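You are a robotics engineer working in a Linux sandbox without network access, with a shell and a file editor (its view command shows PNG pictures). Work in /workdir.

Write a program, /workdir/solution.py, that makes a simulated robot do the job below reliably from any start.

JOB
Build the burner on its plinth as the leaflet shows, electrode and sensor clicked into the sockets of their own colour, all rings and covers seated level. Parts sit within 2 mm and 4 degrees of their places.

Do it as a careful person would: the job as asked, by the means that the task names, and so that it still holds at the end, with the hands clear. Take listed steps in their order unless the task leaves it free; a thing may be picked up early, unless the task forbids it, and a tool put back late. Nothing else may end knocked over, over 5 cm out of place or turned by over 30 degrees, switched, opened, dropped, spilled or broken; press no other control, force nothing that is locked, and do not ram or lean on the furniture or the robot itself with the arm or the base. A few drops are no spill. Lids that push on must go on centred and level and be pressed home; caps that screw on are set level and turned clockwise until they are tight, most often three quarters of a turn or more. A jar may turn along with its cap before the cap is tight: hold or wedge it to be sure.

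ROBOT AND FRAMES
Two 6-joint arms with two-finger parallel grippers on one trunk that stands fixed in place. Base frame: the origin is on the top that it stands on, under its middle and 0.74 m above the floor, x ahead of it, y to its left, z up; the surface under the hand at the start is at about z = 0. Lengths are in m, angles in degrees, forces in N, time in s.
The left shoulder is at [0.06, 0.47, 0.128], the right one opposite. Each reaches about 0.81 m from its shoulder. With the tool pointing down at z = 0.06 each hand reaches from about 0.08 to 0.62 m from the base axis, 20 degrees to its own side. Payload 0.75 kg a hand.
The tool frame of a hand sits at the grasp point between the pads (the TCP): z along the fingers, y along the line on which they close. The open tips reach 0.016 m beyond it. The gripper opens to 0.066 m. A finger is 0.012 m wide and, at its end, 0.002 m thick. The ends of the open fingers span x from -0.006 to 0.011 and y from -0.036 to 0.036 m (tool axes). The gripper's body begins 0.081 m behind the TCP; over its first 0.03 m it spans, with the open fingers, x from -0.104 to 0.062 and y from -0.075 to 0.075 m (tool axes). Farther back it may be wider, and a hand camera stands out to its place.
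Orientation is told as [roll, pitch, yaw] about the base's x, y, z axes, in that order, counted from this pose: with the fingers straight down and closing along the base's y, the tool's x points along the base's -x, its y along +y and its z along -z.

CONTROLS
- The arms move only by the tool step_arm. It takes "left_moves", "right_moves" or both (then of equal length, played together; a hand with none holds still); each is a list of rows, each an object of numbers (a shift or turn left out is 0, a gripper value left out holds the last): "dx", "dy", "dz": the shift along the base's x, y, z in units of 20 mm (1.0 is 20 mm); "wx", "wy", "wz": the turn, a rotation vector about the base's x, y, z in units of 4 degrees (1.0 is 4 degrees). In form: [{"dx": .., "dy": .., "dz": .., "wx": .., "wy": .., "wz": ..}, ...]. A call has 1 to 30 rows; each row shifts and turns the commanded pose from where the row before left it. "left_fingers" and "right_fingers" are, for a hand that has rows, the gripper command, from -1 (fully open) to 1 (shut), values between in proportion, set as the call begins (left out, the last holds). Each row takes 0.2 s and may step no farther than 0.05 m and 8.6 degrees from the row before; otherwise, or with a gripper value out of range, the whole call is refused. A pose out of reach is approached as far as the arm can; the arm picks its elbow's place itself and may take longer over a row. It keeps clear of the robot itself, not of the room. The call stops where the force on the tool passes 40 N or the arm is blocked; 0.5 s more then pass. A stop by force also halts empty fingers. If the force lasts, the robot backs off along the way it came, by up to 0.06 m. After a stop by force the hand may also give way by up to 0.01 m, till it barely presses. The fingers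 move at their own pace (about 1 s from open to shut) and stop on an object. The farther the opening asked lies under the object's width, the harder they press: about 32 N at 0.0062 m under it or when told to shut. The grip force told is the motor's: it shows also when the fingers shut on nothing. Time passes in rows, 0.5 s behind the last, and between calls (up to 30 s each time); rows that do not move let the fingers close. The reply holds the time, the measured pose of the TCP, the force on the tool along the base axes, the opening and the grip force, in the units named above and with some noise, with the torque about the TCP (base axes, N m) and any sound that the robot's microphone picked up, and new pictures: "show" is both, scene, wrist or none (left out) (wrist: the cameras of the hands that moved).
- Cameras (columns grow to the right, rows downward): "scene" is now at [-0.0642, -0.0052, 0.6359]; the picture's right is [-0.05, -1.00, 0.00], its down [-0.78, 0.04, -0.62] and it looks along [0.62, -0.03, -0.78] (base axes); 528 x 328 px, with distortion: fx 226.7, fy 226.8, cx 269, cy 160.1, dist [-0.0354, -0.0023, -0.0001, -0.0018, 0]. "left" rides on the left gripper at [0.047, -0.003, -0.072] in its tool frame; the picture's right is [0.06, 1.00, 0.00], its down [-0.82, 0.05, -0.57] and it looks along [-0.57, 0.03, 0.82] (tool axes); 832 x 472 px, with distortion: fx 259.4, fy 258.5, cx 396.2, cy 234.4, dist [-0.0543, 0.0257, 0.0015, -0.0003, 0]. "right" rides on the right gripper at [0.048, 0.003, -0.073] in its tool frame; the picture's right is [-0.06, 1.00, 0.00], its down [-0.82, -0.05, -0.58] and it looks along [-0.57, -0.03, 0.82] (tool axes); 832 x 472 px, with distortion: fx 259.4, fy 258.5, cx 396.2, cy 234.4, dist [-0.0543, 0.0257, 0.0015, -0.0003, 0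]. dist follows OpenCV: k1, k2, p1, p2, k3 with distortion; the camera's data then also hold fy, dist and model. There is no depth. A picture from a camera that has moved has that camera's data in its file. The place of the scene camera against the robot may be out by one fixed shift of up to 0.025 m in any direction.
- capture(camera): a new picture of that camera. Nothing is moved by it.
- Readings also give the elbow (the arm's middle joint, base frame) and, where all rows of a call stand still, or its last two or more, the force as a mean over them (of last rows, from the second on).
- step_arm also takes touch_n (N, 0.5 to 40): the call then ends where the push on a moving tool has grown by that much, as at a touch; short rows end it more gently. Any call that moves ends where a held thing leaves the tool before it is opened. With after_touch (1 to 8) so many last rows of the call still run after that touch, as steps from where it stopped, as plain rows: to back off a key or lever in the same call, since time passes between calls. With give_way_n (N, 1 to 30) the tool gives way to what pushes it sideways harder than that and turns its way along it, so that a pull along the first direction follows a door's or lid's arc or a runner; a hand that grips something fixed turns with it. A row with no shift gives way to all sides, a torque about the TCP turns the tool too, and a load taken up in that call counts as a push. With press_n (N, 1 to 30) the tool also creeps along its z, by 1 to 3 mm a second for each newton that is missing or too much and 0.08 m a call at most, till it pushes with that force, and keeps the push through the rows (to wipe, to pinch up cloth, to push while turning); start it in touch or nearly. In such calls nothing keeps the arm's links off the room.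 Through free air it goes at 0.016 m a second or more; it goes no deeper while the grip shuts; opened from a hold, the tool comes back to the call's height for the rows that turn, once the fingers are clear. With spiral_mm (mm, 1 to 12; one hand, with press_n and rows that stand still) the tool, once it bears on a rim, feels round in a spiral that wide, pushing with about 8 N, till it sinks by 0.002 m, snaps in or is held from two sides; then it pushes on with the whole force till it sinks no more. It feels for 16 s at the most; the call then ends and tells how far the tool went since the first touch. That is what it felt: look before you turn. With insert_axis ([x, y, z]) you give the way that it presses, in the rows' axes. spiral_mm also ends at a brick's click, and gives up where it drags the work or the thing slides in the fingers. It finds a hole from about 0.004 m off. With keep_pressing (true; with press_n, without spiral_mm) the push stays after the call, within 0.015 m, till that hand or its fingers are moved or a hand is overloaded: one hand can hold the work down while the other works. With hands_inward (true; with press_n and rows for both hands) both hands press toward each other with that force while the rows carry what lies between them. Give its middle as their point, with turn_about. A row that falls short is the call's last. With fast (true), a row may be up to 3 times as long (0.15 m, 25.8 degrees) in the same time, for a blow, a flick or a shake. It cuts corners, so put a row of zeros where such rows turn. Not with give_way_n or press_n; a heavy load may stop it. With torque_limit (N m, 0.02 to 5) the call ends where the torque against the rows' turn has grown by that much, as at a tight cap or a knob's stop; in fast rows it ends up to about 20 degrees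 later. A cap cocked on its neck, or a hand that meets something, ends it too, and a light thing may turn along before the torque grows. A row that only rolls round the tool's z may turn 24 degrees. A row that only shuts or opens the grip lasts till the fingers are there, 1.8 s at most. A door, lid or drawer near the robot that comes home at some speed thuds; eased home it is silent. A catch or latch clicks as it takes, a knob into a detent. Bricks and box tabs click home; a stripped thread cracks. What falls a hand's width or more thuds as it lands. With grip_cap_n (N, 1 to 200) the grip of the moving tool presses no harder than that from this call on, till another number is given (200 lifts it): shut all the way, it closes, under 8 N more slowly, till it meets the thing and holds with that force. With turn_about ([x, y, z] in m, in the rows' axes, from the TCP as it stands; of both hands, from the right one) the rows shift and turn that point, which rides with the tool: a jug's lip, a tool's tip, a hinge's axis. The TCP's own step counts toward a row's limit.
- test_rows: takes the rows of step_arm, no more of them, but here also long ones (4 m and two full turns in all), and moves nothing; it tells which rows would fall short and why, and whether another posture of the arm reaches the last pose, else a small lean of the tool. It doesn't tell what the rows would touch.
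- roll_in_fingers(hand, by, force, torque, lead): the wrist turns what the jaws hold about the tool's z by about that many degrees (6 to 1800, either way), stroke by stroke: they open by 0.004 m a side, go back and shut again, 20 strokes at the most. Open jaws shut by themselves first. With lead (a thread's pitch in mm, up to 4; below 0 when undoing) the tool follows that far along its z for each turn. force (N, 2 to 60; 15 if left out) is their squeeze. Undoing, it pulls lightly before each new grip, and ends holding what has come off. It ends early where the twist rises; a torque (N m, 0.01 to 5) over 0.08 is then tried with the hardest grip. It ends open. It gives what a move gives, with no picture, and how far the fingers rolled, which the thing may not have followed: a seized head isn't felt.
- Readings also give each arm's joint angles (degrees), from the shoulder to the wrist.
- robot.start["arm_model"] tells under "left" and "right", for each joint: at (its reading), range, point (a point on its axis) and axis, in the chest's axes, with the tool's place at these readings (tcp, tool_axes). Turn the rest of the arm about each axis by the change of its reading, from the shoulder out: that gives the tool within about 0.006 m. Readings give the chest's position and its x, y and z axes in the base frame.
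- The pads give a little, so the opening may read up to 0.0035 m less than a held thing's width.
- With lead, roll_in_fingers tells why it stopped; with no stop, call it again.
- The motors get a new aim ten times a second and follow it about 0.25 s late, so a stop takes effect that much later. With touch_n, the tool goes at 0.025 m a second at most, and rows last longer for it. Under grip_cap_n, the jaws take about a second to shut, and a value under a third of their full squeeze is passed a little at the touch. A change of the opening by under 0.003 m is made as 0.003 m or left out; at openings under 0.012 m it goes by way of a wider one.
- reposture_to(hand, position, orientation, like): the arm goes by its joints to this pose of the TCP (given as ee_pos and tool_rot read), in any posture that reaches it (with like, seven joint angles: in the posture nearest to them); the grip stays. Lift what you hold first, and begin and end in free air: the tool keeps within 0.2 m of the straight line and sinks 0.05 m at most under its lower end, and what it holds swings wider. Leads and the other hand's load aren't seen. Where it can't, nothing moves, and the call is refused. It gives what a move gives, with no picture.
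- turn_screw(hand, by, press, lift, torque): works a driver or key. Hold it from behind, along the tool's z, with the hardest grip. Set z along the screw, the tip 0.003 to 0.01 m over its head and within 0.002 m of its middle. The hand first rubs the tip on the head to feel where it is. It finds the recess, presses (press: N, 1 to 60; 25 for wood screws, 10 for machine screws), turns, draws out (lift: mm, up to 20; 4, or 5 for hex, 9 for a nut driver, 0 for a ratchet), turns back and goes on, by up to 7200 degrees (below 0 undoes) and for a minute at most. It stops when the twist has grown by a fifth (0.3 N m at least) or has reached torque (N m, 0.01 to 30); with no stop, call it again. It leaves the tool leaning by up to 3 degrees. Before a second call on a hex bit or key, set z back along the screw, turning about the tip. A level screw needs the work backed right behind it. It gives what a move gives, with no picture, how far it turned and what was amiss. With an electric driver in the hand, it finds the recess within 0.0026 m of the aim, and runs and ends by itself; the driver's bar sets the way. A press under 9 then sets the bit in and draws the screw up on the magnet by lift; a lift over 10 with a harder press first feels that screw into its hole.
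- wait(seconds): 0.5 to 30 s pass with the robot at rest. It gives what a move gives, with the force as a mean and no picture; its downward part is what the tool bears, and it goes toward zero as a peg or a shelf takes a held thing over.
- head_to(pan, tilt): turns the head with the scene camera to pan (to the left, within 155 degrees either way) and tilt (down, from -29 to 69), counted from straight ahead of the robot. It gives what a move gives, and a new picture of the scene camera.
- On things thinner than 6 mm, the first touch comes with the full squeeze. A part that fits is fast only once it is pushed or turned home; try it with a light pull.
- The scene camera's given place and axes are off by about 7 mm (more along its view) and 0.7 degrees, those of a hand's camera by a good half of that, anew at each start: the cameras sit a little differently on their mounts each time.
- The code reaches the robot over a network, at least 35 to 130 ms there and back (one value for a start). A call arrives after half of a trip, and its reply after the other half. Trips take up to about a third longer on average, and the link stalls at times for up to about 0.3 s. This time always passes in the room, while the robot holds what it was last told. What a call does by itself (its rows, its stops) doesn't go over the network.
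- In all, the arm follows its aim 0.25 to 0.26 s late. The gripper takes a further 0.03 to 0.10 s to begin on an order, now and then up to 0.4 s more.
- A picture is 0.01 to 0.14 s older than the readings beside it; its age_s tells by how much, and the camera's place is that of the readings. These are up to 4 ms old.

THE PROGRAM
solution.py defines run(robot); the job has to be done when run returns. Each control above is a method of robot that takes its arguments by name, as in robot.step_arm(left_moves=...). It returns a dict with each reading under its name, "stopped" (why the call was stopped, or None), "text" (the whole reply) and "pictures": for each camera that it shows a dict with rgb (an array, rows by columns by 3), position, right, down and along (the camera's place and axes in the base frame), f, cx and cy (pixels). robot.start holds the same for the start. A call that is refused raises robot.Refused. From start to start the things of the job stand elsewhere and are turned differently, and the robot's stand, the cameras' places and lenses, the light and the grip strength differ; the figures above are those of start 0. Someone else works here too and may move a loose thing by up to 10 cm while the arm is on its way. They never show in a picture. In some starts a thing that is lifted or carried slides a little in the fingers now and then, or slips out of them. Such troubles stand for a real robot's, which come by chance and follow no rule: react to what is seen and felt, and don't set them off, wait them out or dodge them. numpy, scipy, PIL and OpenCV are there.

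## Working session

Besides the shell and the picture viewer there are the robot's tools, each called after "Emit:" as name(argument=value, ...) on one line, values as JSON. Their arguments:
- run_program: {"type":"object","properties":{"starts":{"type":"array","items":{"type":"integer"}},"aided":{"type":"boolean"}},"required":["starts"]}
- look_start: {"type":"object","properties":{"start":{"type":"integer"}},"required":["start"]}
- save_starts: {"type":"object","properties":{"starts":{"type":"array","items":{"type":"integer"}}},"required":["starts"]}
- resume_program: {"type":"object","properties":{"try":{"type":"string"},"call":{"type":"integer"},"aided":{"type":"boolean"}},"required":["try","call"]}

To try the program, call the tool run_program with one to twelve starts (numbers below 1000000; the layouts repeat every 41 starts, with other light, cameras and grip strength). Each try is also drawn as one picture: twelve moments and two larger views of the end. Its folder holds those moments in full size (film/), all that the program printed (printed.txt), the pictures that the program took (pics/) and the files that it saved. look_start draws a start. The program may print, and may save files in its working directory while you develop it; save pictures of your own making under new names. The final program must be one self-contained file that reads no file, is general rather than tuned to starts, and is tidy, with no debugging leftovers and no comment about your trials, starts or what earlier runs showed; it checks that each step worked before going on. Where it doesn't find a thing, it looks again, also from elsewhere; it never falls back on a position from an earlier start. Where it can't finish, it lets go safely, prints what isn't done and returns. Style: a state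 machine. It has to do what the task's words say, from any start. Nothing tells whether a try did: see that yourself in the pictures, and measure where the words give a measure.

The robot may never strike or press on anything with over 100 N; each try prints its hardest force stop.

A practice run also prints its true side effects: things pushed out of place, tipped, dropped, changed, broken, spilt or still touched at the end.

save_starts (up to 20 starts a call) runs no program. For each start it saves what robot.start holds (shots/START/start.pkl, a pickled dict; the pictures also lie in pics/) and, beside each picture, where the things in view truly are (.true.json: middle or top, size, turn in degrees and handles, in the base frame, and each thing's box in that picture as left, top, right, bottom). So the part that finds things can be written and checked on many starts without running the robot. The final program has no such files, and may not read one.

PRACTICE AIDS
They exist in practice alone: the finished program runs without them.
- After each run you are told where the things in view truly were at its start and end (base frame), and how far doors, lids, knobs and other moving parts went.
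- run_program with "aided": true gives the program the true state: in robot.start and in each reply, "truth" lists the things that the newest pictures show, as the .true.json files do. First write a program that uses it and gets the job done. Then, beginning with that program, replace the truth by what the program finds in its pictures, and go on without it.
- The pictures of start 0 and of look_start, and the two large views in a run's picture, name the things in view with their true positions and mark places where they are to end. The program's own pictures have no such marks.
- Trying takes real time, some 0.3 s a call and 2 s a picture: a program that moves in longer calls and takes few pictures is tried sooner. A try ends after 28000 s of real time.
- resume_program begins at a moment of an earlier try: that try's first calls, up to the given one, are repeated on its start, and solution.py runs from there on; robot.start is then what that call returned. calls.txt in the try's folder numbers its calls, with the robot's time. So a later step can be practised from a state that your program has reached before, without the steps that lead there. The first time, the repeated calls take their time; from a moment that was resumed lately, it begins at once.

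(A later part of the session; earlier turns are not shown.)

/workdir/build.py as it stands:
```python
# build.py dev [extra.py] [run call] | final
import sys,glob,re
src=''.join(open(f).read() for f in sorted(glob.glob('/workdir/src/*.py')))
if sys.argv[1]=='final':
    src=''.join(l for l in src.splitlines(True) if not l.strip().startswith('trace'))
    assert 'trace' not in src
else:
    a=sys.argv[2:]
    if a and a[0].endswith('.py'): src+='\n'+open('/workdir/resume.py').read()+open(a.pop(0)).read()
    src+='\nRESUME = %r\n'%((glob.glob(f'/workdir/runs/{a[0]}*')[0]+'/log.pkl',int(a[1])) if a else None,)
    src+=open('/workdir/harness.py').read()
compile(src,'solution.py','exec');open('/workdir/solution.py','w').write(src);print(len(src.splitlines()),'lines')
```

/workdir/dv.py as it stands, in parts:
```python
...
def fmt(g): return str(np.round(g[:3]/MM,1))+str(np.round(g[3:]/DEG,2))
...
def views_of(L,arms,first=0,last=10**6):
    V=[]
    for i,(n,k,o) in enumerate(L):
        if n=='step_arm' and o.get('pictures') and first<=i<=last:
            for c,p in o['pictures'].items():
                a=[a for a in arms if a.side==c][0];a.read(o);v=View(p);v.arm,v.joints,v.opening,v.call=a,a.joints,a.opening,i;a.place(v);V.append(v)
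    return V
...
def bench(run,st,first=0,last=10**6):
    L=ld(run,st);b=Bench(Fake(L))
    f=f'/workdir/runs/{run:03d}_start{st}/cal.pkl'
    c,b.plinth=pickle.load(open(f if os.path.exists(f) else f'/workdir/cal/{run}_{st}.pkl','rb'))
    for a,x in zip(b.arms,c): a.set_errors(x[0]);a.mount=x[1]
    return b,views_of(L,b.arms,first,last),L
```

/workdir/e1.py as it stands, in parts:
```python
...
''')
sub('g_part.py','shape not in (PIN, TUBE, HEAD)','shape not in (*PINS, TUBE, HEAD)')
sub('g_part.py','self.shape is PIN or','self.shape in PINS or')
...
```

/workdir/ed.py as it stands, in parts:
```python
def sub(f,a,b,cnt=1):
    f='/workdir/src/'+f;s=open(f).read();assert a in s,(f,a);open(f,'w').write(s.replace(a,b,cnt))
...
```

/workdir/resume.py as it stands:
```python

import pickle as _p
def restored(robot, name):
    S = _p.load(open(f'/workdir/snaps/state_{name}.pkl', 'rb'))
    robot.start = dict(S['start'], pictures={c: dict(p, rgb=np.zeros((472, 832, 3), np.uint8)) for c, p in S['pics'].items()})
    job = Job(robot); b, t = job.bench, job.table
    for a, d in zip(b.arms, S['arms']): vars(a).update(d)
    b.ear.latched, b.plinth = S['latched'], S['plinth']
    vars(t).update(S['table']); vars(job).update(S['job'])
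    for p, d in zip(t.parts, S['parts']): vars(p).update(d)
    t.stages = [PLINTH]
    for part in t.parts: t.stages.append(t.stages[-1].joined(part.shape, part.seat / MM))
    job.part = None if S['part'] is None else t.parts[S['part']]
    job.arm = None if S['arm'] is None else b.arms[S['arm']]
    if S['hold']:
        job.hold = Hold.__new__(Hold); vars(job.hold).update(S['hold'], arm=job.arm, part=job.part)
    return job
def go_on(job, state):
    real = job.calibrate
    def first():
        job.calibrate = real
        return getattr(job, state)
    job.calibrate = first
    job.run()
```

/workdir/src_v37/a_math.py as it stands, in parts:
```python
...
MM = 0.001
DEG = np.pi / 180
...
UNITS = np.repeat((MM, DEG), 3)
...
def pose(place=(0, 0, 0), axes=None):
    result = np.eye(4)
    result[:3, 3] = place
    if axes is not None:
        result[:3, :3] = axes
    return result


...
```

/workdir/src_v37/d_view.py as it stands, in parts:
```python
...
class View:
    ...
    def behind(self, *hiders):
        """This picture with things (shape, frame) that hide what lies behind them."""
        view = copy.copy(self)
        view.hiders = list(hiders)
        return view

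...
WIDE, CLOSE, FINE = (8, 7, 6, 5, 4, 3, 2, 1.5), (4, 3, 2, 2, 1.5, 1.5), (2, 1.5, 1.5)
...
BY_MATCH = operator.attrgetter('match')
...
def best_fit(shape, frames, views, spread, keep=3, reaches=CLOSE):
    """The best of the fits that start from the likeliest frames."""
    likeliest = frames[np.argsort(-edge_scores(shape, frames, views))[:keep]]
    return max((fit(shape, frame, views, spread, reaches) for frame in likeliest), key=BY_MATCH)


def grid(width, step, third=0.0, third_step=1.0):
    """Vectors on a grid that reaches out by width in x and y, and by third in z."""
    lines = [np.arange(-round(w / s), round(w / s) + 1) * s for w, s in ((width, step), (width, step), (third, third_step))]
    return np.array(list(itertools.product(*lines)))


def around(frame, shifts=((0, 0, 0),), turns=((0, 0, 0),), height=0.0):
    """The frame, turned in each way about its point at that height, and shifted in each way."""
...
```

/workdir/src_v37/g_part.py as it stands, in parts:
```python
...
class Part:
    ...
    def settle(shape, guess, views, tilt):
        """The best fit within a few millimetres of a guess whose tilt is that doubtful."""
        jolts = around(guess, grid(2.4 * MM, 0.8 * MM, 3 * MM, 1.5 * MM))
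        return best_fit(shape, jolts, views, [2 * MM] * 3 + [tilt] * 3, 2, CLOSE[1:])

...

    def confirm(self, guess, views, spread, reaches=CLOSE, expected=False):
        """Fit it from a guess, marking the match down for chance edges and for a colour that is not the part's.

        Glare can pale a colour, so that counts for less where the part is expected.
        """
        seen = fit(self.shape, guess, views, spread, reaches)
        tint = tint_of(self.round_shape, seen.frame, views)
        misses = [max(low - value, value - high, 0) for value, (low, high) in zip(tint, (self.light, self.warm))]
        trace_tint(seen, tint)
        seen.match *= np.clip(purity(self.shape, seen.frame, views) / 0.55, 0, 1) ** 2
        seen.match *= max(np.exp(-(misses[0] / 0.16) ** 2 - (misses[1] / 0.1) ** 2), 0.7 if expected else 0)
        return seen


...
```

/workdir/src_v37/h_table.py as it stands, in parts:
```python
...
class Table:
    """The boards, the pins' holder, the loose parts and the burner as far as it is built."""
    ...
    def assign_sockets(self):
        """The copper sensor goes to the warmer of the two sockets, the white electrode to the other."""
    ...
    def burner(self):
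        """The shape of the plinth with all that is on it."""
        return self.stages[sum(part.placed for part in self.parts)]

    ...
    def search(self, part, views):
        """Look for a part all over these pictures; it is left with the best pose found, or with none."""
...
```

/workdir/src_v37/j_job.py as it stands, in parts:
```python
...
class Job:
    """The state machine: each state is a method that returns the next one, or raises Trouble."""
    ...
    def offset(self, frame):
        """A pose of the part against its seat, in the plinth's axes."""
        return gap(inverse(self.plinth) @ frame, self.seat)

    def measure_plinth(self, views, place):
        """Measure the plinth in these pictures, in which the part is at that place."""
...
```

```bash
cd /workdir && cat > ex20.py <<'E'
# practice: stop soon after the first trouble
def run(robot):
    job = Job(robot)
    job.MOST_SETBACKS = 2
    job.run()
E
python3 build.py dev ex20.py; python3 - <<'E'
import glob,re,collections
import numpy as np
D=collections.defaultdict(list)
for f in sorted(glob.glob('/workdir/runs/03[0-6]_*/notes.txt')):
    cur=None;ins={}
    for l in open(f):
        m=re.search(r'== (\w+) (.*)',l)
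        if m: cur=m.group(2)
        m=re.match(r'\d+ [\d.]+ inspect ([\d.]+)',l)
        if m: ins[cur]=float(m.group(1))
        m=re.match(r'\d+ [\d.]+ verify ([\d.]+) (\[.*?\])',l)
        if m: D[cur].append((float(m.group(1)),ins.get(cur),m.group(2),f.split('/')[-2]))
for k,v in D.items():
    v.sort();print(k,len(v),np.percentile([x[0] for x in v],[5,25,50]));print('   ',v[:7])
E
python3 - <<'E'
import cv2,numpy as np
ims=[cv2.imread(f'/workdir/runs/037_start154/pics/{n}.png') for n in ('133_right','141_right','144_right','179_right')]
cv2.imwrite('/tmp/a.png',np.vstack([np.hstack(ims[:2]),np.hstack(ims[2:])]))
E
```

```text
2057 lines
spark electrode 63 [0.38 0.45 0.49]
    [(0.02, 0.24, '[1.04 0.14]', '030_start72'), (0.33, 0.45, '[0.77 0.15]', '033_start99'), (0.36, 0.54, '[0.7  0.23]', '035_start121'), (0.38, 0.44, '[1.08 0.15]', '031_start95'), (0.38, 0.49, '[0.81 0.17]', '031_start88'), (0.39, 0.52, '[0.82 0.16]', '036_start141'), (0.41, 0.34, '[0.77 0.2 ]', '035_start131')]
flame sensor 56 [0.2425 0.43   0.475 ]
    [(0.14, 0.31, '[0.89 0.28]', '034_start111'), (0.2, 0.48, '[0.94 0.3 ]', '034_start111'), (0.22, 0.43, '[0.66 0.32]', '033_start99'), (0.25, 0.46, '[0.52 0.51]', '035_start131'), (0.36, 0.37, '[0.67 0.48]', '031_start95'), (0.38, 0.5, '[0.52 0.46]', '035_start121'), (0.39, 0.43, '[0.59 0.51]', '033_start97')]
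mixing tube 52 [0.5655 0.62   0.65  ]
    [(0.54, 0.53, '[0.63 0.21]', '035_start131'), (0.56, 0.52, '[0.73 0.17]', '035_start124'), (0.56, 0.59, '[0.74 0.16]', '036_start138'), (0.57, 0.32, '[0.7  0.16]', '036_start132'), (0.58, 0.51, '[0.84 0.16]', '031_start95'), (0.58, 0.64, '[0.74 0.18]', '034_start115'), (0.6, 0.51, '[0.63 0.17]', '034_start109')]
spoked head 46 [0.425  0.4925 0.53  ]
    [(0.39, 0.46, '[0.91 0.14]', '036_start132'), (0.4, 0.49, '[0.95 0.17]', '031_start90'), (0.42, 0.43, '[0.95 0.15]', '035_start123'), (0.44, 0.48, '[0.91 0.16]', '035_start128'), (0.44, 0.52, '[0.92 0.15]', '035_start129'), (0.45, 0.48, '[0.94 0.13]', '035_start124'), (0.45, 0.51, '[0.91 0.14]', '036_start136')]
brass ring 45 [0.34 0.36 0.39]
    [(0.33, 0.35, '[0.65 0.53]', '031_start94'), (0.33, 0.37, '[0.65 0.6 ]', '034_start110'), (0.34, 0.32, '[0.74 0.48]', '036_start136'), (0.34, 0.34, '[0.67 0.53]', '036_start132'), (0.35, 0.33, '[0.72 0.5 ]', '035_start124'), (0.35, 0.37, '[0.65 0.56]', '035_start130'), (0.36, 0.33, '[0.74 0.49]', '036_start138')]
black ring 44 [0.48 0.5  0.52]
    [(0.46, 0.51, '[0.3  0.23]', '034_start118'), (0.48, 0.45, '[0.27 0.22]', '034_start115'), (0.48, 0.47, '[0.3  0.23]', '036_start133'), (0.48, 0.48, '[0.29 0.22]', '035_start123'), (0.48, 0.49, '[0.28 0.23]', '031_start96'), (0.49, 0.44, '[0.28 0.22]', '035_start126'), (0.49, 0.46, '[0.31 0.19]', '031_start85')]
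brass crown 44 [0.4515 0.4875 0.52  ]
    [(0.44, 0.46, '[0.51 0.51]', '031_start85'), (0.45, 0.43, '[1.03 0.39]', '031_start95'), (0.45, 0.46, '[0.49 0.44]', '034_start114'), (0.46, 0.43, '[0.54 0.5 ]', '036_start132'), (0.47, 0.39, '[0.55 0.48]', '036_start140'), (0.47, 0.43, '[0.48 0.56]', '035_start131'), (0.47, 0.45, '[0.48 0.57]', '031_start86')]
black cover 54 [0.4965 0.5725 0.625 ]
    [(0.4, 0.7, '[0.31 0.22]', '035_start125'), (0.44, 0.49, '[0.29 0.25]', '036_start141'), (0.49, 0.7, '[0.3 0.2]', '035_start125'), (0.5, 0.6, '[0.28 0.24]', '035_start131'), (0.51, 0.74, '[0.29 0.24]', '036_start133'), (0.53, 0.59, '[0.28 0.21]', '031_start85'), (0.53, 0.78, '[0.27 0.18]', '034_start109')]
```

View /tmp/a.png

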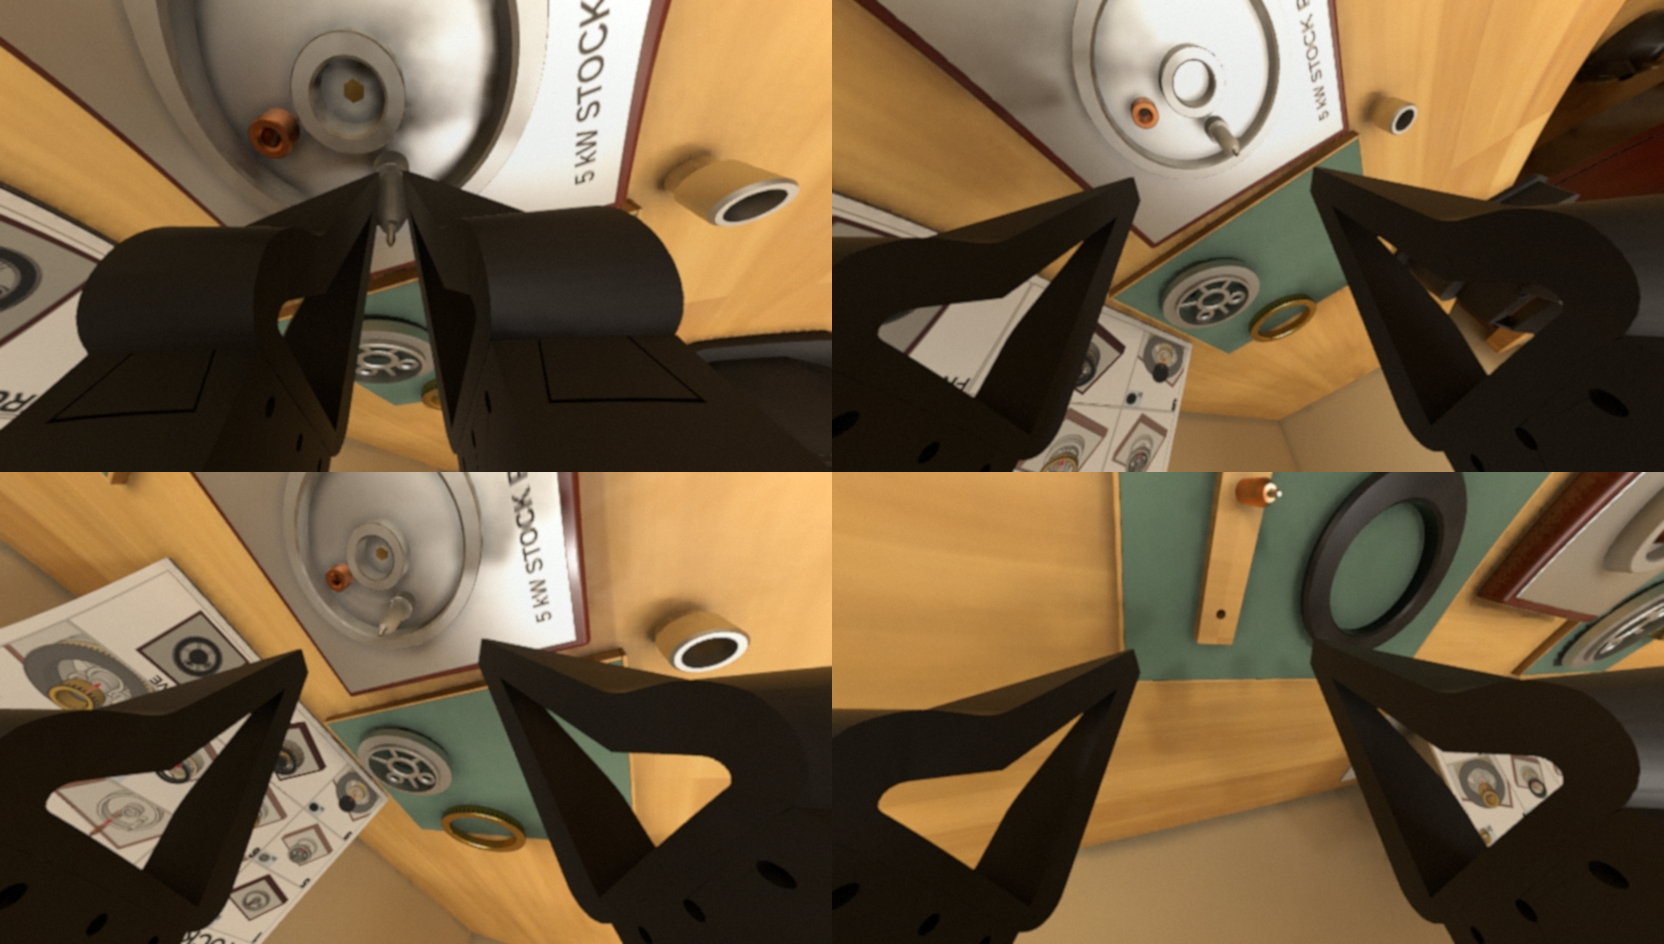

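Emit:
run_program(starts=[154])

```text
start 154: the program ran to its end; ended at 377 s after 217 calls; force stops 0; side effects: none; picture: runs/038_start154/film.png
truly, at the start (base frame, m): burner plinth middle [0.302, -0.012, 0.023], turned -93.0 degrees; mixing tube middle [0.16, 0.112, 0.017], turned 13.0 degrees; spoked burner head middle [0.41, 0.2, 0.023], turned -50.0 degrees; brass flame ring middle [0.367, 0.368, 0.019], turned -85.0 degrees; black cover ring middle [0.393, -0.266, 0.019], turned -20.0 degrees; small brass crown middle [0.317, -0.394, 0.022], turned -91.0 degrees; small black cover middle [0.214, -0.234, 0.02], turned 23.0 degrees; spark electrode middle [0.428, -0.381, 0.036], turned -91.0 degrees; flame sensor middle [0.368, -0.38, 0.036], turned -91.0 degrees; burner parts board middle [0.335, -0.294, 0.012], turned -91.0 degrees; burner ring board middle [0.34, 0.26, 0.006], turned -90.0 degrees; burner leaflet middle [0.608, 0.101, 0.133], turned -90.0 degrees; teal t-shirt middle [0.245, -0.648, 0.022], its own corners (two of the hem, then the upper outer ends) [[0.268, -0.699, 0.003], [0.239, -0.644, 0.002], [0.307, -0.616, 0.001], [0.13, -0.692, 0.001]], the middle of its top edge [0.21, -0.603, 0.002], 22% lying open
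truly, at the end (base frame, m): burner plinth middle [0.361, -0.001, 0.023], turned -93.0 degrees; mixing tube middle [0.16, 0.112, 0.017], turned 13.0 degrees; spoked burner head middle [0.41, 0.2, 0.023], turned -50.0 degrees; brass flame ring middle [0.367, 0.368, 0.019], turned -85.0 degrees; black cover ring middle [0.392, -0.267, 0.019], turned -20.0 degrees; small brass crown middle [0.315, -0.394, 0.022], turned -91.0 degrees; small black cover middle [0.213, -0.234, 0.02], turned 22.0 degrees; spark electrode middle [0.362, 0.032, 0.057], turned -29.0 degrees; flame sensor middle [0.366, -0.38, 0.036], turned -91.0 degrees; burner parts board middle [0.333, -0.294, 0.012], turned -92.0 degrees; burner ring board middle [0.34, 0.26, 0.006], turned -90.0 degrees; teal t-shirt middle [0.245, -0.648, 0.022], its own corners (two of the hem, then the upper outer ends) [[0.268, -0.699, 0.003], [0.239, -0.644, 0.002], [0.307, -0.616, 0.001], [0.13, -0.692, 0.001]], the middle of its top edge [0.21, -0.603, 0.002], 22% lying open
setting up: the left arm could not be trued on the plinth
spark electrode: it is not on its seat
spark electrode: it is not where it was seen
Not done: spark electrode, flame sensor, mixing tube, spoked head, brass ring, black ring, brass crown, black cover, latching both pins
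```

```bash
cd /workdir; grep -v "swing\|allows" runs/038_start154/notes.txt | cut -c1-230 | tail -60
```

```text
109 198.2 hover -2.8 0 drag 1.2
113 201.8 steer (1.9, 0.1) 4 (0.8, 0.4) 4 (0.8, 0.7) 4 (0.6, 0.7) [-0.6 -0.2  0. ][-0.19  0.93 -0.04]
113 201.8 reach [0.  0.  3.2][-0.07  0.46 -0.04] landing [2.949 0.075 2.832]
114 203.0 grip 0 0.0084
114 203.0 == lift spark electrode
117 206.8 hold 0.43 66 [ 0.  -0.1  0.2][-0.15 -0.02 -0.  ] slid 0.43 [ 0.  -0.1  0.2][-0.15 -0.02 -0.  ] 
117 206.8 == bring spark electrode
117 206.8 seats [0.3 0.3 0.3]
120 211.6 hold 0.19 66 [-0. -0.  0.][-0.16  0.04  0.  ] slid 0.39 [-0.  -0.1  1.7][-0.2   0.06  0.  ] ADOPTED
120 211.6 plinth 0.52 432 [ 0.2  0.2 -0.1][ 0.04 -0.01  0.12]
120 211.6 == align spark electrode
123 214.9 hover 1.0 1 drag 1.23
125 216.5 hold 0.39 66 [-0.   0.1  0.1][0.1  0.08 0.  ] slid 0.39 [-0.   0.1  0.1][0.1  0.08 0.  ] 
125 216.5 plinth 0.5 427 [-0.4  0.   0.2][-0.02 -0.02 -0.21]
127 218.3 steer (1.2, 0.3) 3 (1.3, 0.2) 34 (0.5, 0.1) [-0.4 -0.3 -0. ][-0.1   0.03 -0.02]
128 219.1 hold 0.33 66 [ 0.   0.1 -0. ][ 0.19 -0.02  0.  ] slid 0.33 [ 0.   0.1 -0. ][ 0.19 -0.02  0.  ] 
128 219.1 plinth 0.49 431 [ 0.1 -0.3  0.1][-0.1   0.06  0.1 ]
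130 220.9 steer (1.1, 0.3) 4 (1.4, 0.4) 34 (0.4, 0.2) [-0.1 -0.4 -0. ][-0.26  0.1  -0.01]
131 221.7 hold 0.35 66 [-0.   0.1 -0.1][ 0.2  -0.01  0.  ] slid 0.35 [-0.   0.1 -0.1][ 0.2  -0.01  0.  ] 
131 221.7 plinth 0.48 452 [-0.  -0.   0.1][-0.   -0.01 -0.07]
131 221.7 aligned [-1.4  0.7 17.2][0.52 1.04 0.08]
131 221.7 == insert spark electrode
133 225.1 sink [0.73, 0.12] [2.4 4.5 7.6]
133 225.1 sunk [-0.5  0.2  7.8][0.16 0.37 0.2 ]
134 225.9 hold 0.24 54 [-0.   0.1  0.1][0.07 0.03 0.  ] slid 0.24 [-0.   0.1  0.1][0.07 0.03 0.  ] 
134 225.9 plinth 0.47 411 [-0.2  0.1  0.2][0.09 0.02 0.01]
134 225.9 in [-0.6  0.3  7.2][0.06 0.29 0.19]
135 226.9 stir 1 0.72
136 227.7 sink [0.02] [ 4.1  6.4 13.6]
136 227.7 sunk [-1.7  0.3  0.1][-0.42  0.34  0.23]
137 228.5 hold 0.34 53 [-0.   0.1  0.1][0.08 0.03 0.  ] slid 0.34 [-0.   0.1  0.1][0.08 0.03 0.  ] 
137 228.5 plinth 0.49 344 [ 0.2  0.3 -0.3][ 0.03 -0.01 -0.02]
137 228.5 in [-1.5  0.2  0.3][-0.4   0.34  0.24]
137 228.5 == centre spark electrode
137 228.5 == release spark electrode
138 229.7 relaxed [-1.5  0.   0.4][-0.41  0.43  0.24] [ 5.6 10.6  4.2]
139 230.7 grip 0.0242 0.0248
139 230.7 let go [-0.9  0.1 -0.2][-0.4   0.32  0.23] [ 7.7 11.5  2.5]
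141 234.3 == verify spark electrode
147 240.0 plinth 0.57 1059 [ 0.2 -0.3 -0.3][ 0.01 -0.06  0.07]
147 240.0 verify 0.2 [0.9  0.19] [-1.6  2.1 -1.6][ 5.41  2.72 -0.17] level 0.39 [-0.676  0.235  0.546]
147 240.0 SETBACK it is not on its seat
147 240.0 == survey spark electrode
199 295.0 find plinth 0.53 [-0.1  0.1  0.5][ 0.13  0.02 -0.  ]
199 295.0 fixtures 3 0.33 [ 0.397 -0.385 -0.002]
199 295.0 search black ring 0.52 (array([ 0.394, -0.27 ,  0.018]), 0)
199 295.0 search spoked head 0.51 (array([0.416, 0.196, 0.023]), 0)
199 295.0 search brass ring 0.48 (array([0.374, 0.365, 0.02 ]), 1)
199 295.0 search black cover 0.58 (array([ 0.215, -0.236,  0.017]), 5)
199 295.0 search brass crown 0.54 (array([ 0.315, -0.397,  0.021]), 1)
199 295.0 search mixing tube 0.48 (array([0.165, 0.11 , 0.017]), 0)
199 295.0 search flame sensor 1.09 (array([ 0.367, -0.384,  0.033]), 1)
199 295.0 track down spark electrode 0 [ 428. -382.] 0.16*0.6 [368.  27.] 0.06*1 [346. 375.] 0.04*1 [ 356. -234.] 0.04*1 [380. 298.] 0.03*1
199 295.0 == choose spark electrode
199 295.0 == inspect spark electrode
199 295.0 plans [(3.9, 'right', 6, 24), (4.0, 'right', 6, 24), (4.2, 'right', 6, 24), (4.3, 'right', 6, 24)]
214 342.7 inspect 0.15 [0.88 0.35] [13.488 -4.487 -9.941] [ 0.443 -0.365  0.02 ] 89.0
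214 342.7 SETBACK it is not where it was seen
214 342.7 == give_up spark electrode
214 342.7 == finish spark electrode
```

```bash
cd /workdir && sed -n 345,385p src/j_job.py && sed -n 138,158p src/j_job.py && cat lg.py | head -30 && ls runs/038_start154 && sed -n 1,40p t84.py
```

```text
        return self.verify

    def verify(self):
        """Measure where the part has come to sit; if that is not good enough, it is taken again."""
        part, seat = self.part, self.plinth @ self.seat
        views = self.bench.look_round(self.arm, part.middle(seat))
        self.measure_plinth(views, seat)
        views = [view.behind((self.table.burner(), self.plinth)) for view in views]
        jolts = around(self.plinth @ self.seat, grid(3 * MM, 1.5 * MM, 3 * MM, 1.5 * MM), grid(6 * DEG, 3 * DEG))
        guess = best_fit(part.shape, jolts, views, [2 * MM] * 3 + [3 * DEG] * 3).frame
        seen = part.confirm(guess, views, UNITS, FINE, expected=True)
        offset = self.offset(seen.frame)
        level = fit(part.shape, self.plinth @ shifted(self.seat, offset[:3]), views, [MM] * 3 + [0.2 * DEG] * 3)
        aside = np.hypot(*self.offset(level.frame)[:2])
        trace('verify', round(seen.match, 2), seen.tint, fmt(offset), 'level', round(level.match, 2), self.offset(level.frame)[:3] / MM)
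        trace_draw(views, part.shape, seen.frame)
        part.frame = seen.frame
        if seen.match < max(part.least_match(), 0.45 * part.usual_match):
            part.maybe_on_seat = False
            raise Trouble('it is not on its seat')
        only_stood_up = not np.allclose(self.seat[:3, 3], part.seat)
        if only_stood_up:
            return self.grasp
        sits_well = part.is_down(offset) and offset[2] > -1.7 * MM and aside < (1.5 + 0.1 * self.setbacks) * MM
        if part.shape is not PIN and not sits_well:
            return self.once_more('it does not sit well', self.grasp)
        part.placed = True
        if part.shape is not PIN:
            self.setbacks = 0
        return self.choose

    def latch(self):
        """Press the pins in the sockets, the newest first, till all are heard to be latched."""
        pins = self.table.set_pins()
        for pin in reversed(pins):
            if self.bench.ear.latched < len(pins):
                self.click(pin)
        if self.bench.ear.latched >= len(pins):
            self.setbacks = 0
            return self.choose
        if self.part is not pins[-1]:
        on_seat = part.maybe_on_seat and np.linalg.norm(self.offset(part.frame)[:3]) < 4 * MM
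        return self.verify if on_seat else self.inspect

    def inspect(self):
        """Measure from close by how the part lies."""
        part, table = self.part, self.table
        place = part.middle()
        part.not_at.append(place)
        self.arm, floors = plan_grasps(table, part)[0][0], table.floors(part, place)
        views = table.cluttered(self.bench.look_round(self.arm, place, 5 if part.may_have_fallen() else 2))
        seen = part.rummage(place, floors, views) if part.may_have_fallen() else part.examine(place, floors, views, 9 * MM)
        trace('inspect', round(seen.match, 2), seen.tint, (part.middle(seen.frame) - place) / MM, seen.frame[:3, 3], round(tilt_of(seen.frame) / DEG, 1))
        trace_draw(views, part.shape, seen.frame)
        part.frame = seen.frame
        if seen.match < part.least_match() - 0.005 * self.setbacks:
            raise Trouble('it is not where it was seen')
        part.not_at.pop()
        part.usual_match = seen.match
        return self.grasp

    # ---- taking a part
import pickle,numpy as np,cv2,glob
def load(run):
    if not run.startswith('runs'): run=glob.glob(f'runs/{int(run):03d}_*')[0]
    return pickle.load(open(run+'/log.pkl','rb'))
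def pics(L):
    out=[]
    for i,(n,k,o) in enumerate(L):
        for c,p in o.get('pictures',{}).items():
            if i>0: out.append(dict(p,cam=c,tag=o.get('tag'),i=i,o=o))
    return out
def tile(ims,cols,out='v/a.png',labels=None):
    ims=[np.ascontiguousarray(i if i.ndim==3 else np.dstack([i]*3)).astype(np.uint8) for i in ims]
    if labels is not None:
        for i,l in zip(ims,labels): cv2.putText(i,str(l),(3,14),0,0.5,(255,255,0),1)
    H=max(i.shape[0] for i in ims);W=max(i.shape[1] for i in ims)
    ims=[np.pad(i,((0,H-i.shape[0]),(0,W-i.shape[1]),(0,0))) for i in ims]
    while len(ims)%cols: ims.append(ims[0]*0)
    cv2.imwrite(out,np.vstack([np.hstack(ims[i:i+cols]) for i in range(0,len(ims),cols)])[:,:,::-1])
def crop(im,u,v,w,h,sc,rot=True):
    M=np.array([[sc,0,w*sc/2-u*sc],[0,sc,h*sc/2-v*sc]],float)
    o=cv2.warpAffine(im,M,(int(w*sc),int(h*sc)),flags=cv2.INTER_CUBIC)
    return o[::-1,::-1] if rot else o

class Lazy(dict):
    def __missing__(s,k):
        if k!='rgb': raise KeyError(k)
        return cv2.imread(s['file'])[:,:,::-1].copy()
def ld(run,start):
    d=f'/workdir/runs/{int(run):03d}_start{start}';L=pickle.load(open(d+'/log.pkl','rb'))
    F={c:iter(sorted(glob.glob(d+f'/pics/*_{c}.png'),key=lambda f:int(f.split('/')[-1].split('_')[0]))) for c in ('left','right','scene')}
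cal.pkl
calls.txt
drawn.pkl
film
film.png
log.pkl
notes.txt
pics
printed.txt
solution.py
# share of the outline that is not hidden, for sightings of a fallen cover
from dv import *
def share(part,f,views): return sum(len(v.outline(part.shape,f)[0]) for v in views)/max(1,sum(len(v.behind().outline(part.shape,f)[0]) for v in views))
for run,st,k,spans in eval(sys.argv[1]):
    N=[l for l in open(f'/workdir/runs/{run:03d}_start{st}/notes.txt') if l[:1].isdigit()]
    first=min(int(l.split()[0]) for l in N if '== survey' in l);f1=min(int(l.split()[0]) for l in N if 'find plinth' in l)
    b,V,L=bench(run,st,0,f1);b.views=[v for v in V if v.call<first];t=Table(b);t.assign_sockets();t.find_fixtures([v for v in V if v.call>=first])
    for j,p in enumerate(t.parts): p.placed=j<k
    part=t.parts[k];part.taken_from=np.eye(4)
    for a,e in spans:
        S=views_of(L,b.arms,a,e);t.find_plinth(S);FOUND.clear();t0=time.time();t.search(part,S);C=t.cluttered(S)
        print(st,a,len(S),round(time.time()-t0),np.int32(part.middle()/MM),'|',*[f'{np.int32(part.middle(s.frame)/MM)}t{tilt_of(s.frame)/DEG:.0f} m{s.match:.2f} s{share(part,s.frame,C):.2f};' for _,s in sorted(FOUND,key=lambda x:-x[1].match)[:6]],flush=True)
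```

```bash
cd /workdir && cat > /tmp/e.py <<'E'
from ed import *
sub('g_part.py','''    def confirm(self, guess''','''    def seated(self, seat, views):
        """The better of two fits where it has been set down: one that starts upright and one that may start askew."""
        jolts = around(seat, grid(3 * MM, 1.5 * MM, 3 * MM, 1.5 * MM), grid(6 * DEG, 3 * DEG))
        fits = self.settle(self.shape, seat, views, DEG), best_fit(self.shape, jolts, views, [2 * MM] * 3 + [3 * DEG] * 3)
        return max((self.confirm(seen.frame, views, UNITS, FINE, expected=True) for seen in fits), key=BY_MATCH)

    def confirm(self, guess''')
E
PYTHONPATH=. python3 /tmp/e.py; cat > t85.py <<'E'
# verify: old against new
from dv import *
import re
for run,st in eval(sys.argv[1]):
    N=[l for l in open(f'/workdir/runs/{run:03d}_start{st}/notes.txt') if l[:1].isdigit()]
    first=min(int(l.split()[0]) for l in N if '== survey' in l)
    b,V,L=bench(run,st,0,first);b.views=V[-12:];t=Table(b);t.assign_sockets()
    job=Job.__new__(Job);job.bench,job.table=b,t;cur=None
    for l in N:
        m=re.match(r'(\d+) \S+ == verify (.*)',l)
        if m: a,name=int(m.group(1)),m.group(2)
        m=re.match(r'(\d+) \S+ verify ([\d.]+)',l)
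        if not m: continue
        k=[p.name for p in t.parts].index(name);part=t.parts[k]
        if len(sys.argv)>2 and k>=int(sys.argv[2]): continue
        for j,p in enumerate(t.parts): p.placed=j<k
        S=views_of(L,b.arms,a+1,int(m.group(1)));job.part,job.plinth,job.seat=part,b.plinth,pose(part.seat)
        try: job.measure_plinth(S,job.plinth@job.seat)
        except Trouble: print(st,name,'plinth?');continue
        S=[v.behind((t.burner(),job.plinth)) for v in S];seat=job.plinth@job.seat
        jolts = around(seat, grid(3 * MM, 1.5 * MM, 3 * MM, 1.5 * MM), grid(6 * DEG, 3 * DEG))
        old=part.confirm(best_fit(part.shape, jolts, S, [2 * MM] * 3 + [3 * DEG] * 3).frame,S,UNITS,FINE,expected=True)
        new=part.seated(seat,S)
        print(st,name[-9:].rjust(9),m.group(2),f'old {old.match:.2f}',fmt(job.offset(old.frame)),*([f'NEW {new.match:.2f}',fmt(job.offset(new.frame))] if new.match>old.match+.005 else []),flush=True)
E
(timeout 250 python3 t85.py "[(38,154),(34,111),(33,99),(35,131),(34,108),(34,109)]" > o1.txt 2>&1 &  timeout 250 python3 t85.py "[(36,141),(35,125),(34,110),(34,112),(34,113),(34,114)]" > o2.txt 2>&1; wait); cat o1.txt o2.txt
```

```text
154 electrode 0.2 old 0.17 [-1.5  1.8 -2. ][ 4.74  2.51 -0.2 ] NEW 0.31 [-0.8  0.4  1.3][0.47 0.43 0.  ]
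111 electrode 0.45 old 0.45 [ 0.1 -0.   1.7][ 0.23 -0.73 -0.01]
111 me sensor 0.2 old 0.34 [0.3 0.3 0.7][-0.4  -0.11  0.  ]
111 me sensor 0.14 old 0.33 [0.4 0.2 1.2][-0.11 -0.53 -0.  ]
111 me sensor 0.61 old 0.61 [-0.6  0.1  1.2][-0.08  1.4   0.  ]
111 xing tube 0.73 old 0.73 [0.4 0.4 0.3][ 0.33  0.1  -0.  ]
111 oked head 0.54 old 0.54 [-0.3 -0.1  0.2][-0.02  0.09  0.4 ]
111 rass ring 0.4 old 0.40 [-0.   0.7  1. ][-0.84 -0.24 -0.  ]
111 lack ring 0.55 old 0.55 [-0.1 -0.5  0.1][-0.01  0.15  0.  ]
111 ass crown 0.52 old 0.54 [-0.2  0.1 -0.7][ 0.29 -1.45  0.  ]
111 ack cover 0.75 old 0.73 [-0.3  0.7 -0.5][ 2.2   0.56 -0.05] NEW 0.74 [-0.2  0.5 -0.5][0.44 0.07 0.  ]
99 electrode 0.33 old 0.34 [-0.1  2.2 -3.6][ 5.1  -0.21  0.03] NEW 0.45 [-0.4 -0.6  1.1][-0.53 -0.07  0.  ]
99 me sensor 0.22 old 0.27 [-0.3 -0.5  1.7][-0.45  0.47 -0.01]
99 xing tube 0.64 old 0.65 [ 0.6 -0.5  0.2][-0.15 -0.65 -0.01]
131 electrode 0.41 old 0.41 [-0.5 -0.6  1.5][-0.76  0.58  0.  ]
131 me sensor 0.25 old 0.26 [-0.5 -0.3  1.1][-0.51  0.89 -0.  ] NEW 0.27 [-0.4 -0.2  1.2][-0.29  0.64 -0.  ]
131 xing tube 0.54 old 0.54 [0.3 0.2 0.5][-0.41 -0.68  0.  ]
131 oked head 0.5 old 0.50 [-0.   0.4  0.1][ 0.22  0.18 -0.07]
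131 rass ring 0.37 old 0.37 [ 0.4 -0.6  0.3][ 0.44 -0.36  0.  ]
131 lack ring 0.5 old 0.50 [ 0.6  0.2 -0.3][ 0.37 -0.   -0.  ]
131 ass crown 0.47 old 0.46 [ 0.5  1.  -0.2][ 0.05 -0.59 -0.  ]
131 ack cover 0.5 old 0.51 [ 0.5  0.9 -0.5][ 1.48 -0.18 -0.05]
108 electrode 0.43 old 0.39 [-0.4  0.1  1.7][ 0.23  0.9  -0.  ]
108 me sensor 0.5 old 0.50 [-0.6 -0.1  1.3][ 0.08  1.29 -0.  ]
108 xing tube 0.65 old 0.65 [-0.5 -0.4  0.1][-0.4 -0.  -0. ]
108 oked head 0.54 old 0.54 [-0.7  0.   0.2][-0.1  -0.03 -0.81]
108 rass ring 0.38 old 0.38 [ 0.3 -0.6  1. ][-0.52  0.97  0.  ]
108 lack ring 0.5 old 0.51 [-0.2 -0.4 -0.4][ 0.08 -0.17 -0.  ]
108 ass crown 0.51 old 0.50 [-0.1 -0.4 -0.1][-0.59  0.23 -0.  ]
108 ack cover 0.6 old 0.61 [-0.5 -0.4 -0.4][-1.51 -1.52 -0.04]
109 electrode 0.47 old 0.47 [-0.4 -0.   1.6][0.21 1.33 0.  ]
109 me sensor 0.47 old 0.46 [-0.3  0.3  1.1][ 0.44  0.75 -0.01]
109 xing tube 0.6 old 0.60 [ 0.3 -0.4 -0.1][-0.49  0.11  0.  ]
109 oked head 0.55 old 0.55 [0.6 0.5 0.1][-0.06 -0.28  0.39]
109 rass ring 0.39 old 0.39 [-1.1  0.5 -0.2][ 0.07 -0.46  0.01] NEW 0.39 [-1.1  0.5 -0.3][ 0.19 -0.42  0.  ]
109 lack ring 0.5 old 0.50 [ 0.2 -0.4 -0.4][ 0.05 -0.15 -0.  ]
109 ass crown 0.5 old 0.49 [ 0.4 -0.2 -0. ][-0.49  0.24 -0.  ]
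109 ack cover 0.53 old 0.52 [-0.4 -0.7 -0.6][-2.59 -1.21 -0.04]
141 electrode 0.39 old 0.37 [0.1 0.3 1.8][ 0.53  0.53 -0.01]
141 me sensor 0.43 old 0.44 [-0.9  0.6  1. ][ 0.2   1.58 -0.04]
141 xing tube 0.7 old 0.70 [-0.3 -0.4 -0.2][-0.45 -0.08  0.02]
141 oked head 0.53 old 0.53 [-0.   0.5  0.2][-0.21 -0.14 -0.09]
141 rass ring 0.39 old 0.38 [-1.1 -0.4  0.1][-0.21 -0.65  0.01]
141 lack ring 0.55 old 0.54 [ 0.4  0.1 -0.5][0.21 0.16 0.  ]
141 ass crown 0.52 old 0.51 [ 0.7 -0.4  0.1][-0.67 -0.3  -0.  ]
141 ack cover 0.59 old 0.58 [ 0.9 -0.6  2.4][-0.37  0.26  0.02] NEW 0.60 [ 1.1 -0.5  2.4][ 0.16 -0.36 -0.  ]
141 ack cover 0.61 old 0.61 [ 1.1 -1.   2.2][ 0.17 -1.09  0.  ]
141 ack cover 0.67 old 0.68 [-0.1 -0.3  2.5][-0.03  0.02 -0.  ]
141 ack cover 0.59 old 0.59 [ 0.9 -0.1  2. ][ 1.06 -0.35  0.02] NEW 0.59 [ 0.9 -0.2  2. ][0.36 0.02 0.  ]
141 ack cover 0.65 old 0.64 [-0.5 -0.3  2.2][ 0.37 -0.05 -0.01]
141 ack cover 0.44 old 0.44 [2.  0.8 4.1][ 1.13 -7.52  0.25] NEW 0.50 [1.2 0.6 2.3][ 0.21 -0.27  0.  ]
141 ack cover 0.69 old 0.69 [-0.  -0.5  2.5][-0.3   0.57  0.01]
141 ack cover 0.55 old 0.54 [0.3 0.4 2.2][-0.55 -1.39  0.01]
141 ack cover 0.57 old 0.58 [-0.6 -1.   2.4][-0.91 -1.14  0.01]
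125 electrode 0.46 old 0.45 [-0.9  0.   1.6][ 0.08  1.95 -0.  ]
125 electrode 0.46 old 0.46 [-0.2  0.1  1.7][0.31 0.81 0.  ]
125 me sensor 0.43 old 0.44 [-0.7  0.2  1.1][ 0.13  1.16 -0.  ]
125 xing tube 0.62 old 0.61 [ 0.7 -0.5  0.2][-0.75 -0.28  0.  ]
125 oked head 0.53 old 0.53 [0.6 0.3 0.1][-0.04 -0.35  0.11]
125 rass ring 0.41 old 0.37 [-0.   0.5  0.6][-0.77  1.1  -0.  ] NEW 0.41 [-0.4  0.8 -0. ][-0.43 -0.7   0.  ]
125 lack ring 0.51 old 0.50 [-0.7 -0.1 -0.3][ 0.13 -0.33 -0.  ]
125 ass crown 0.5 old 0.50 [ 0.6  0.9 -0. ][-0.25 -0.8  -0.  ]
125 ack cover 0.4 old 0.40 [-1.6  1.5  1.3][ 6.7   6.11 -0.02] NEW 0.46 [-0.8  0.5 -1. ][ 0.06 -0.11 -0.  ]
125 ack cover 0.49 old 0.51 [ 0.6  0.5 -0.7][-1.88 -0.4   0.01]
110 electrode 0.51 old 0.51 [-0.6  0.3  1.5][ 0.13  0.71 -0.  ]
110 me sensor 0.46 old 0.44 [-0.3  0.2  1. ][ 0.37  0.59 -0.02]
110 xing tube 0.64 old 0.63 [-0.3 -0.5  0.2][-0.51  0.99 -0.  ]
110 oked head 0.56 old 0.56 [0.3 0.6 0.1][ 0.15 -0.05 -0.22]
110 rass ring 0.33 old 0.33 [-0.4  0.3  0.2][-0.7  -0.17  0.  ]
110 lack ring 0.5 old 0.50 [-0.1 -0.5 -0.2][ 0.17 -0.24 -0.  ]
110 ass crown 0.52 old 0.52 [-0.1  0.  -0.2][ 0.34 -1.29  0.01]
110 ack cover 0.59 old 0.60 [ 0.8  0.  -0.9][-0.61 -0.45 -0.  ]
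112 electrode 0.57 old 0.56 [-0.9  0.1  1. ][-0.14  1.15 -0.03]
112 me sensor 0.52 old 0.52 [-0.8  0.3  0.6][ 0.07  0.58 -0.03]
112 xing tube 0.72 old 0.72 [-0.2 -0.1 -0.4][0.16 0.14 0.01]
112 oked head 0.56 old 0.56 [-0.5 -0.4  0.1][ 0.02 -0.3  -1.42]
112 rass ring 0.36 old 0.36 [ 0.1 -0.   0.8][-1.03  0.87 -0.  ] NEW 0.39 [ 0.  -0.2  0.6][-0.35  0.52 -0.  ]
112 lack ring 0.51 old 0.51 [ 0.5 -0.3 -0.2][ 0.06  0.3  -0.  ]
112 ass crown 0.53 old 0.54 [-0.2  0.  -0.6][ 0.46  0.08 -0.02]
112 ack cover 0.65 old 0.66 [-0.3 -0.8 -0.8][-1.18 -0.59 -0.03]
113 electrode 0.51 old 0.50 [-0.6  0.   1.8][0.11 0.61 0.  ]
113 me sensor 0.52 old 0.51 [0.1 0.4 1.2][ 0.63  0.4  -0.  ]
113 xing tube 0.77 old 0.76 [-0.6 -0.4  0.2][-0.    0.09  0.  ]
113 oked head 0.59 old 0.59 [0.6 0.3 0.1][-0.   -0.21  0.61]
113 rass ring 0.36 old 0.36 [-0.2 -0.2  0.4][-0.74  1.38  0.  ] NEW 0.38 [-0.7 -0.3 -0.1][-0.07 -0.24  0.  ]
113 lack ring 0.52 old 0.52 [-0.3 -0.1 -0.1][-0.11 -0.36 -0.  ]
113 ass crown 0.54 old 0.55 [ 0.3 -0.2  0.1][-0.48 -0.17 -0.  ]
113 ack cover 0.66 old 0.66 [ 0.5 -0.5  0. ][-0.69 -1.4  -0.03]
114 electrode 0.46 old 0.47 [-1.1  0.4  1.1][0.3  1.52 0.  ]
114 me sensor 0.45 old 0.45 [-0.1  0.3  1.2][ 0.59  0.83 -0.  ]
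114 xing tube 0.73 old 0.72 [-0.5 -0.3  0.3][-0.22 -0.07  0.  ]
114 oked head 0.56 old 0.56 [-0.7 -0.2  0.1][-0.01 -0.29 -0.02]
114 rass ring 0.42 old 0.43 [-0.9  0.4  0. ][-0.07 -0.11 -0.  ]
114 lack ring 0.5 old 0.50 [-0.3  0.3 -0.7][-0.07  0.27 -0.  ]
114 ass crown 0.45 old 0.44 [-0.2 -0.3 -0.2][-0.13 -1.12 -0.01] NEW 0.45 [-0.5 -0.3 -0.4][-0.7   0.96 -0.  ]
114 ack cover 0.65 old 0.64 [ 0.4 -0.5 -0.9][-1.85 -1.25  0.04]
```

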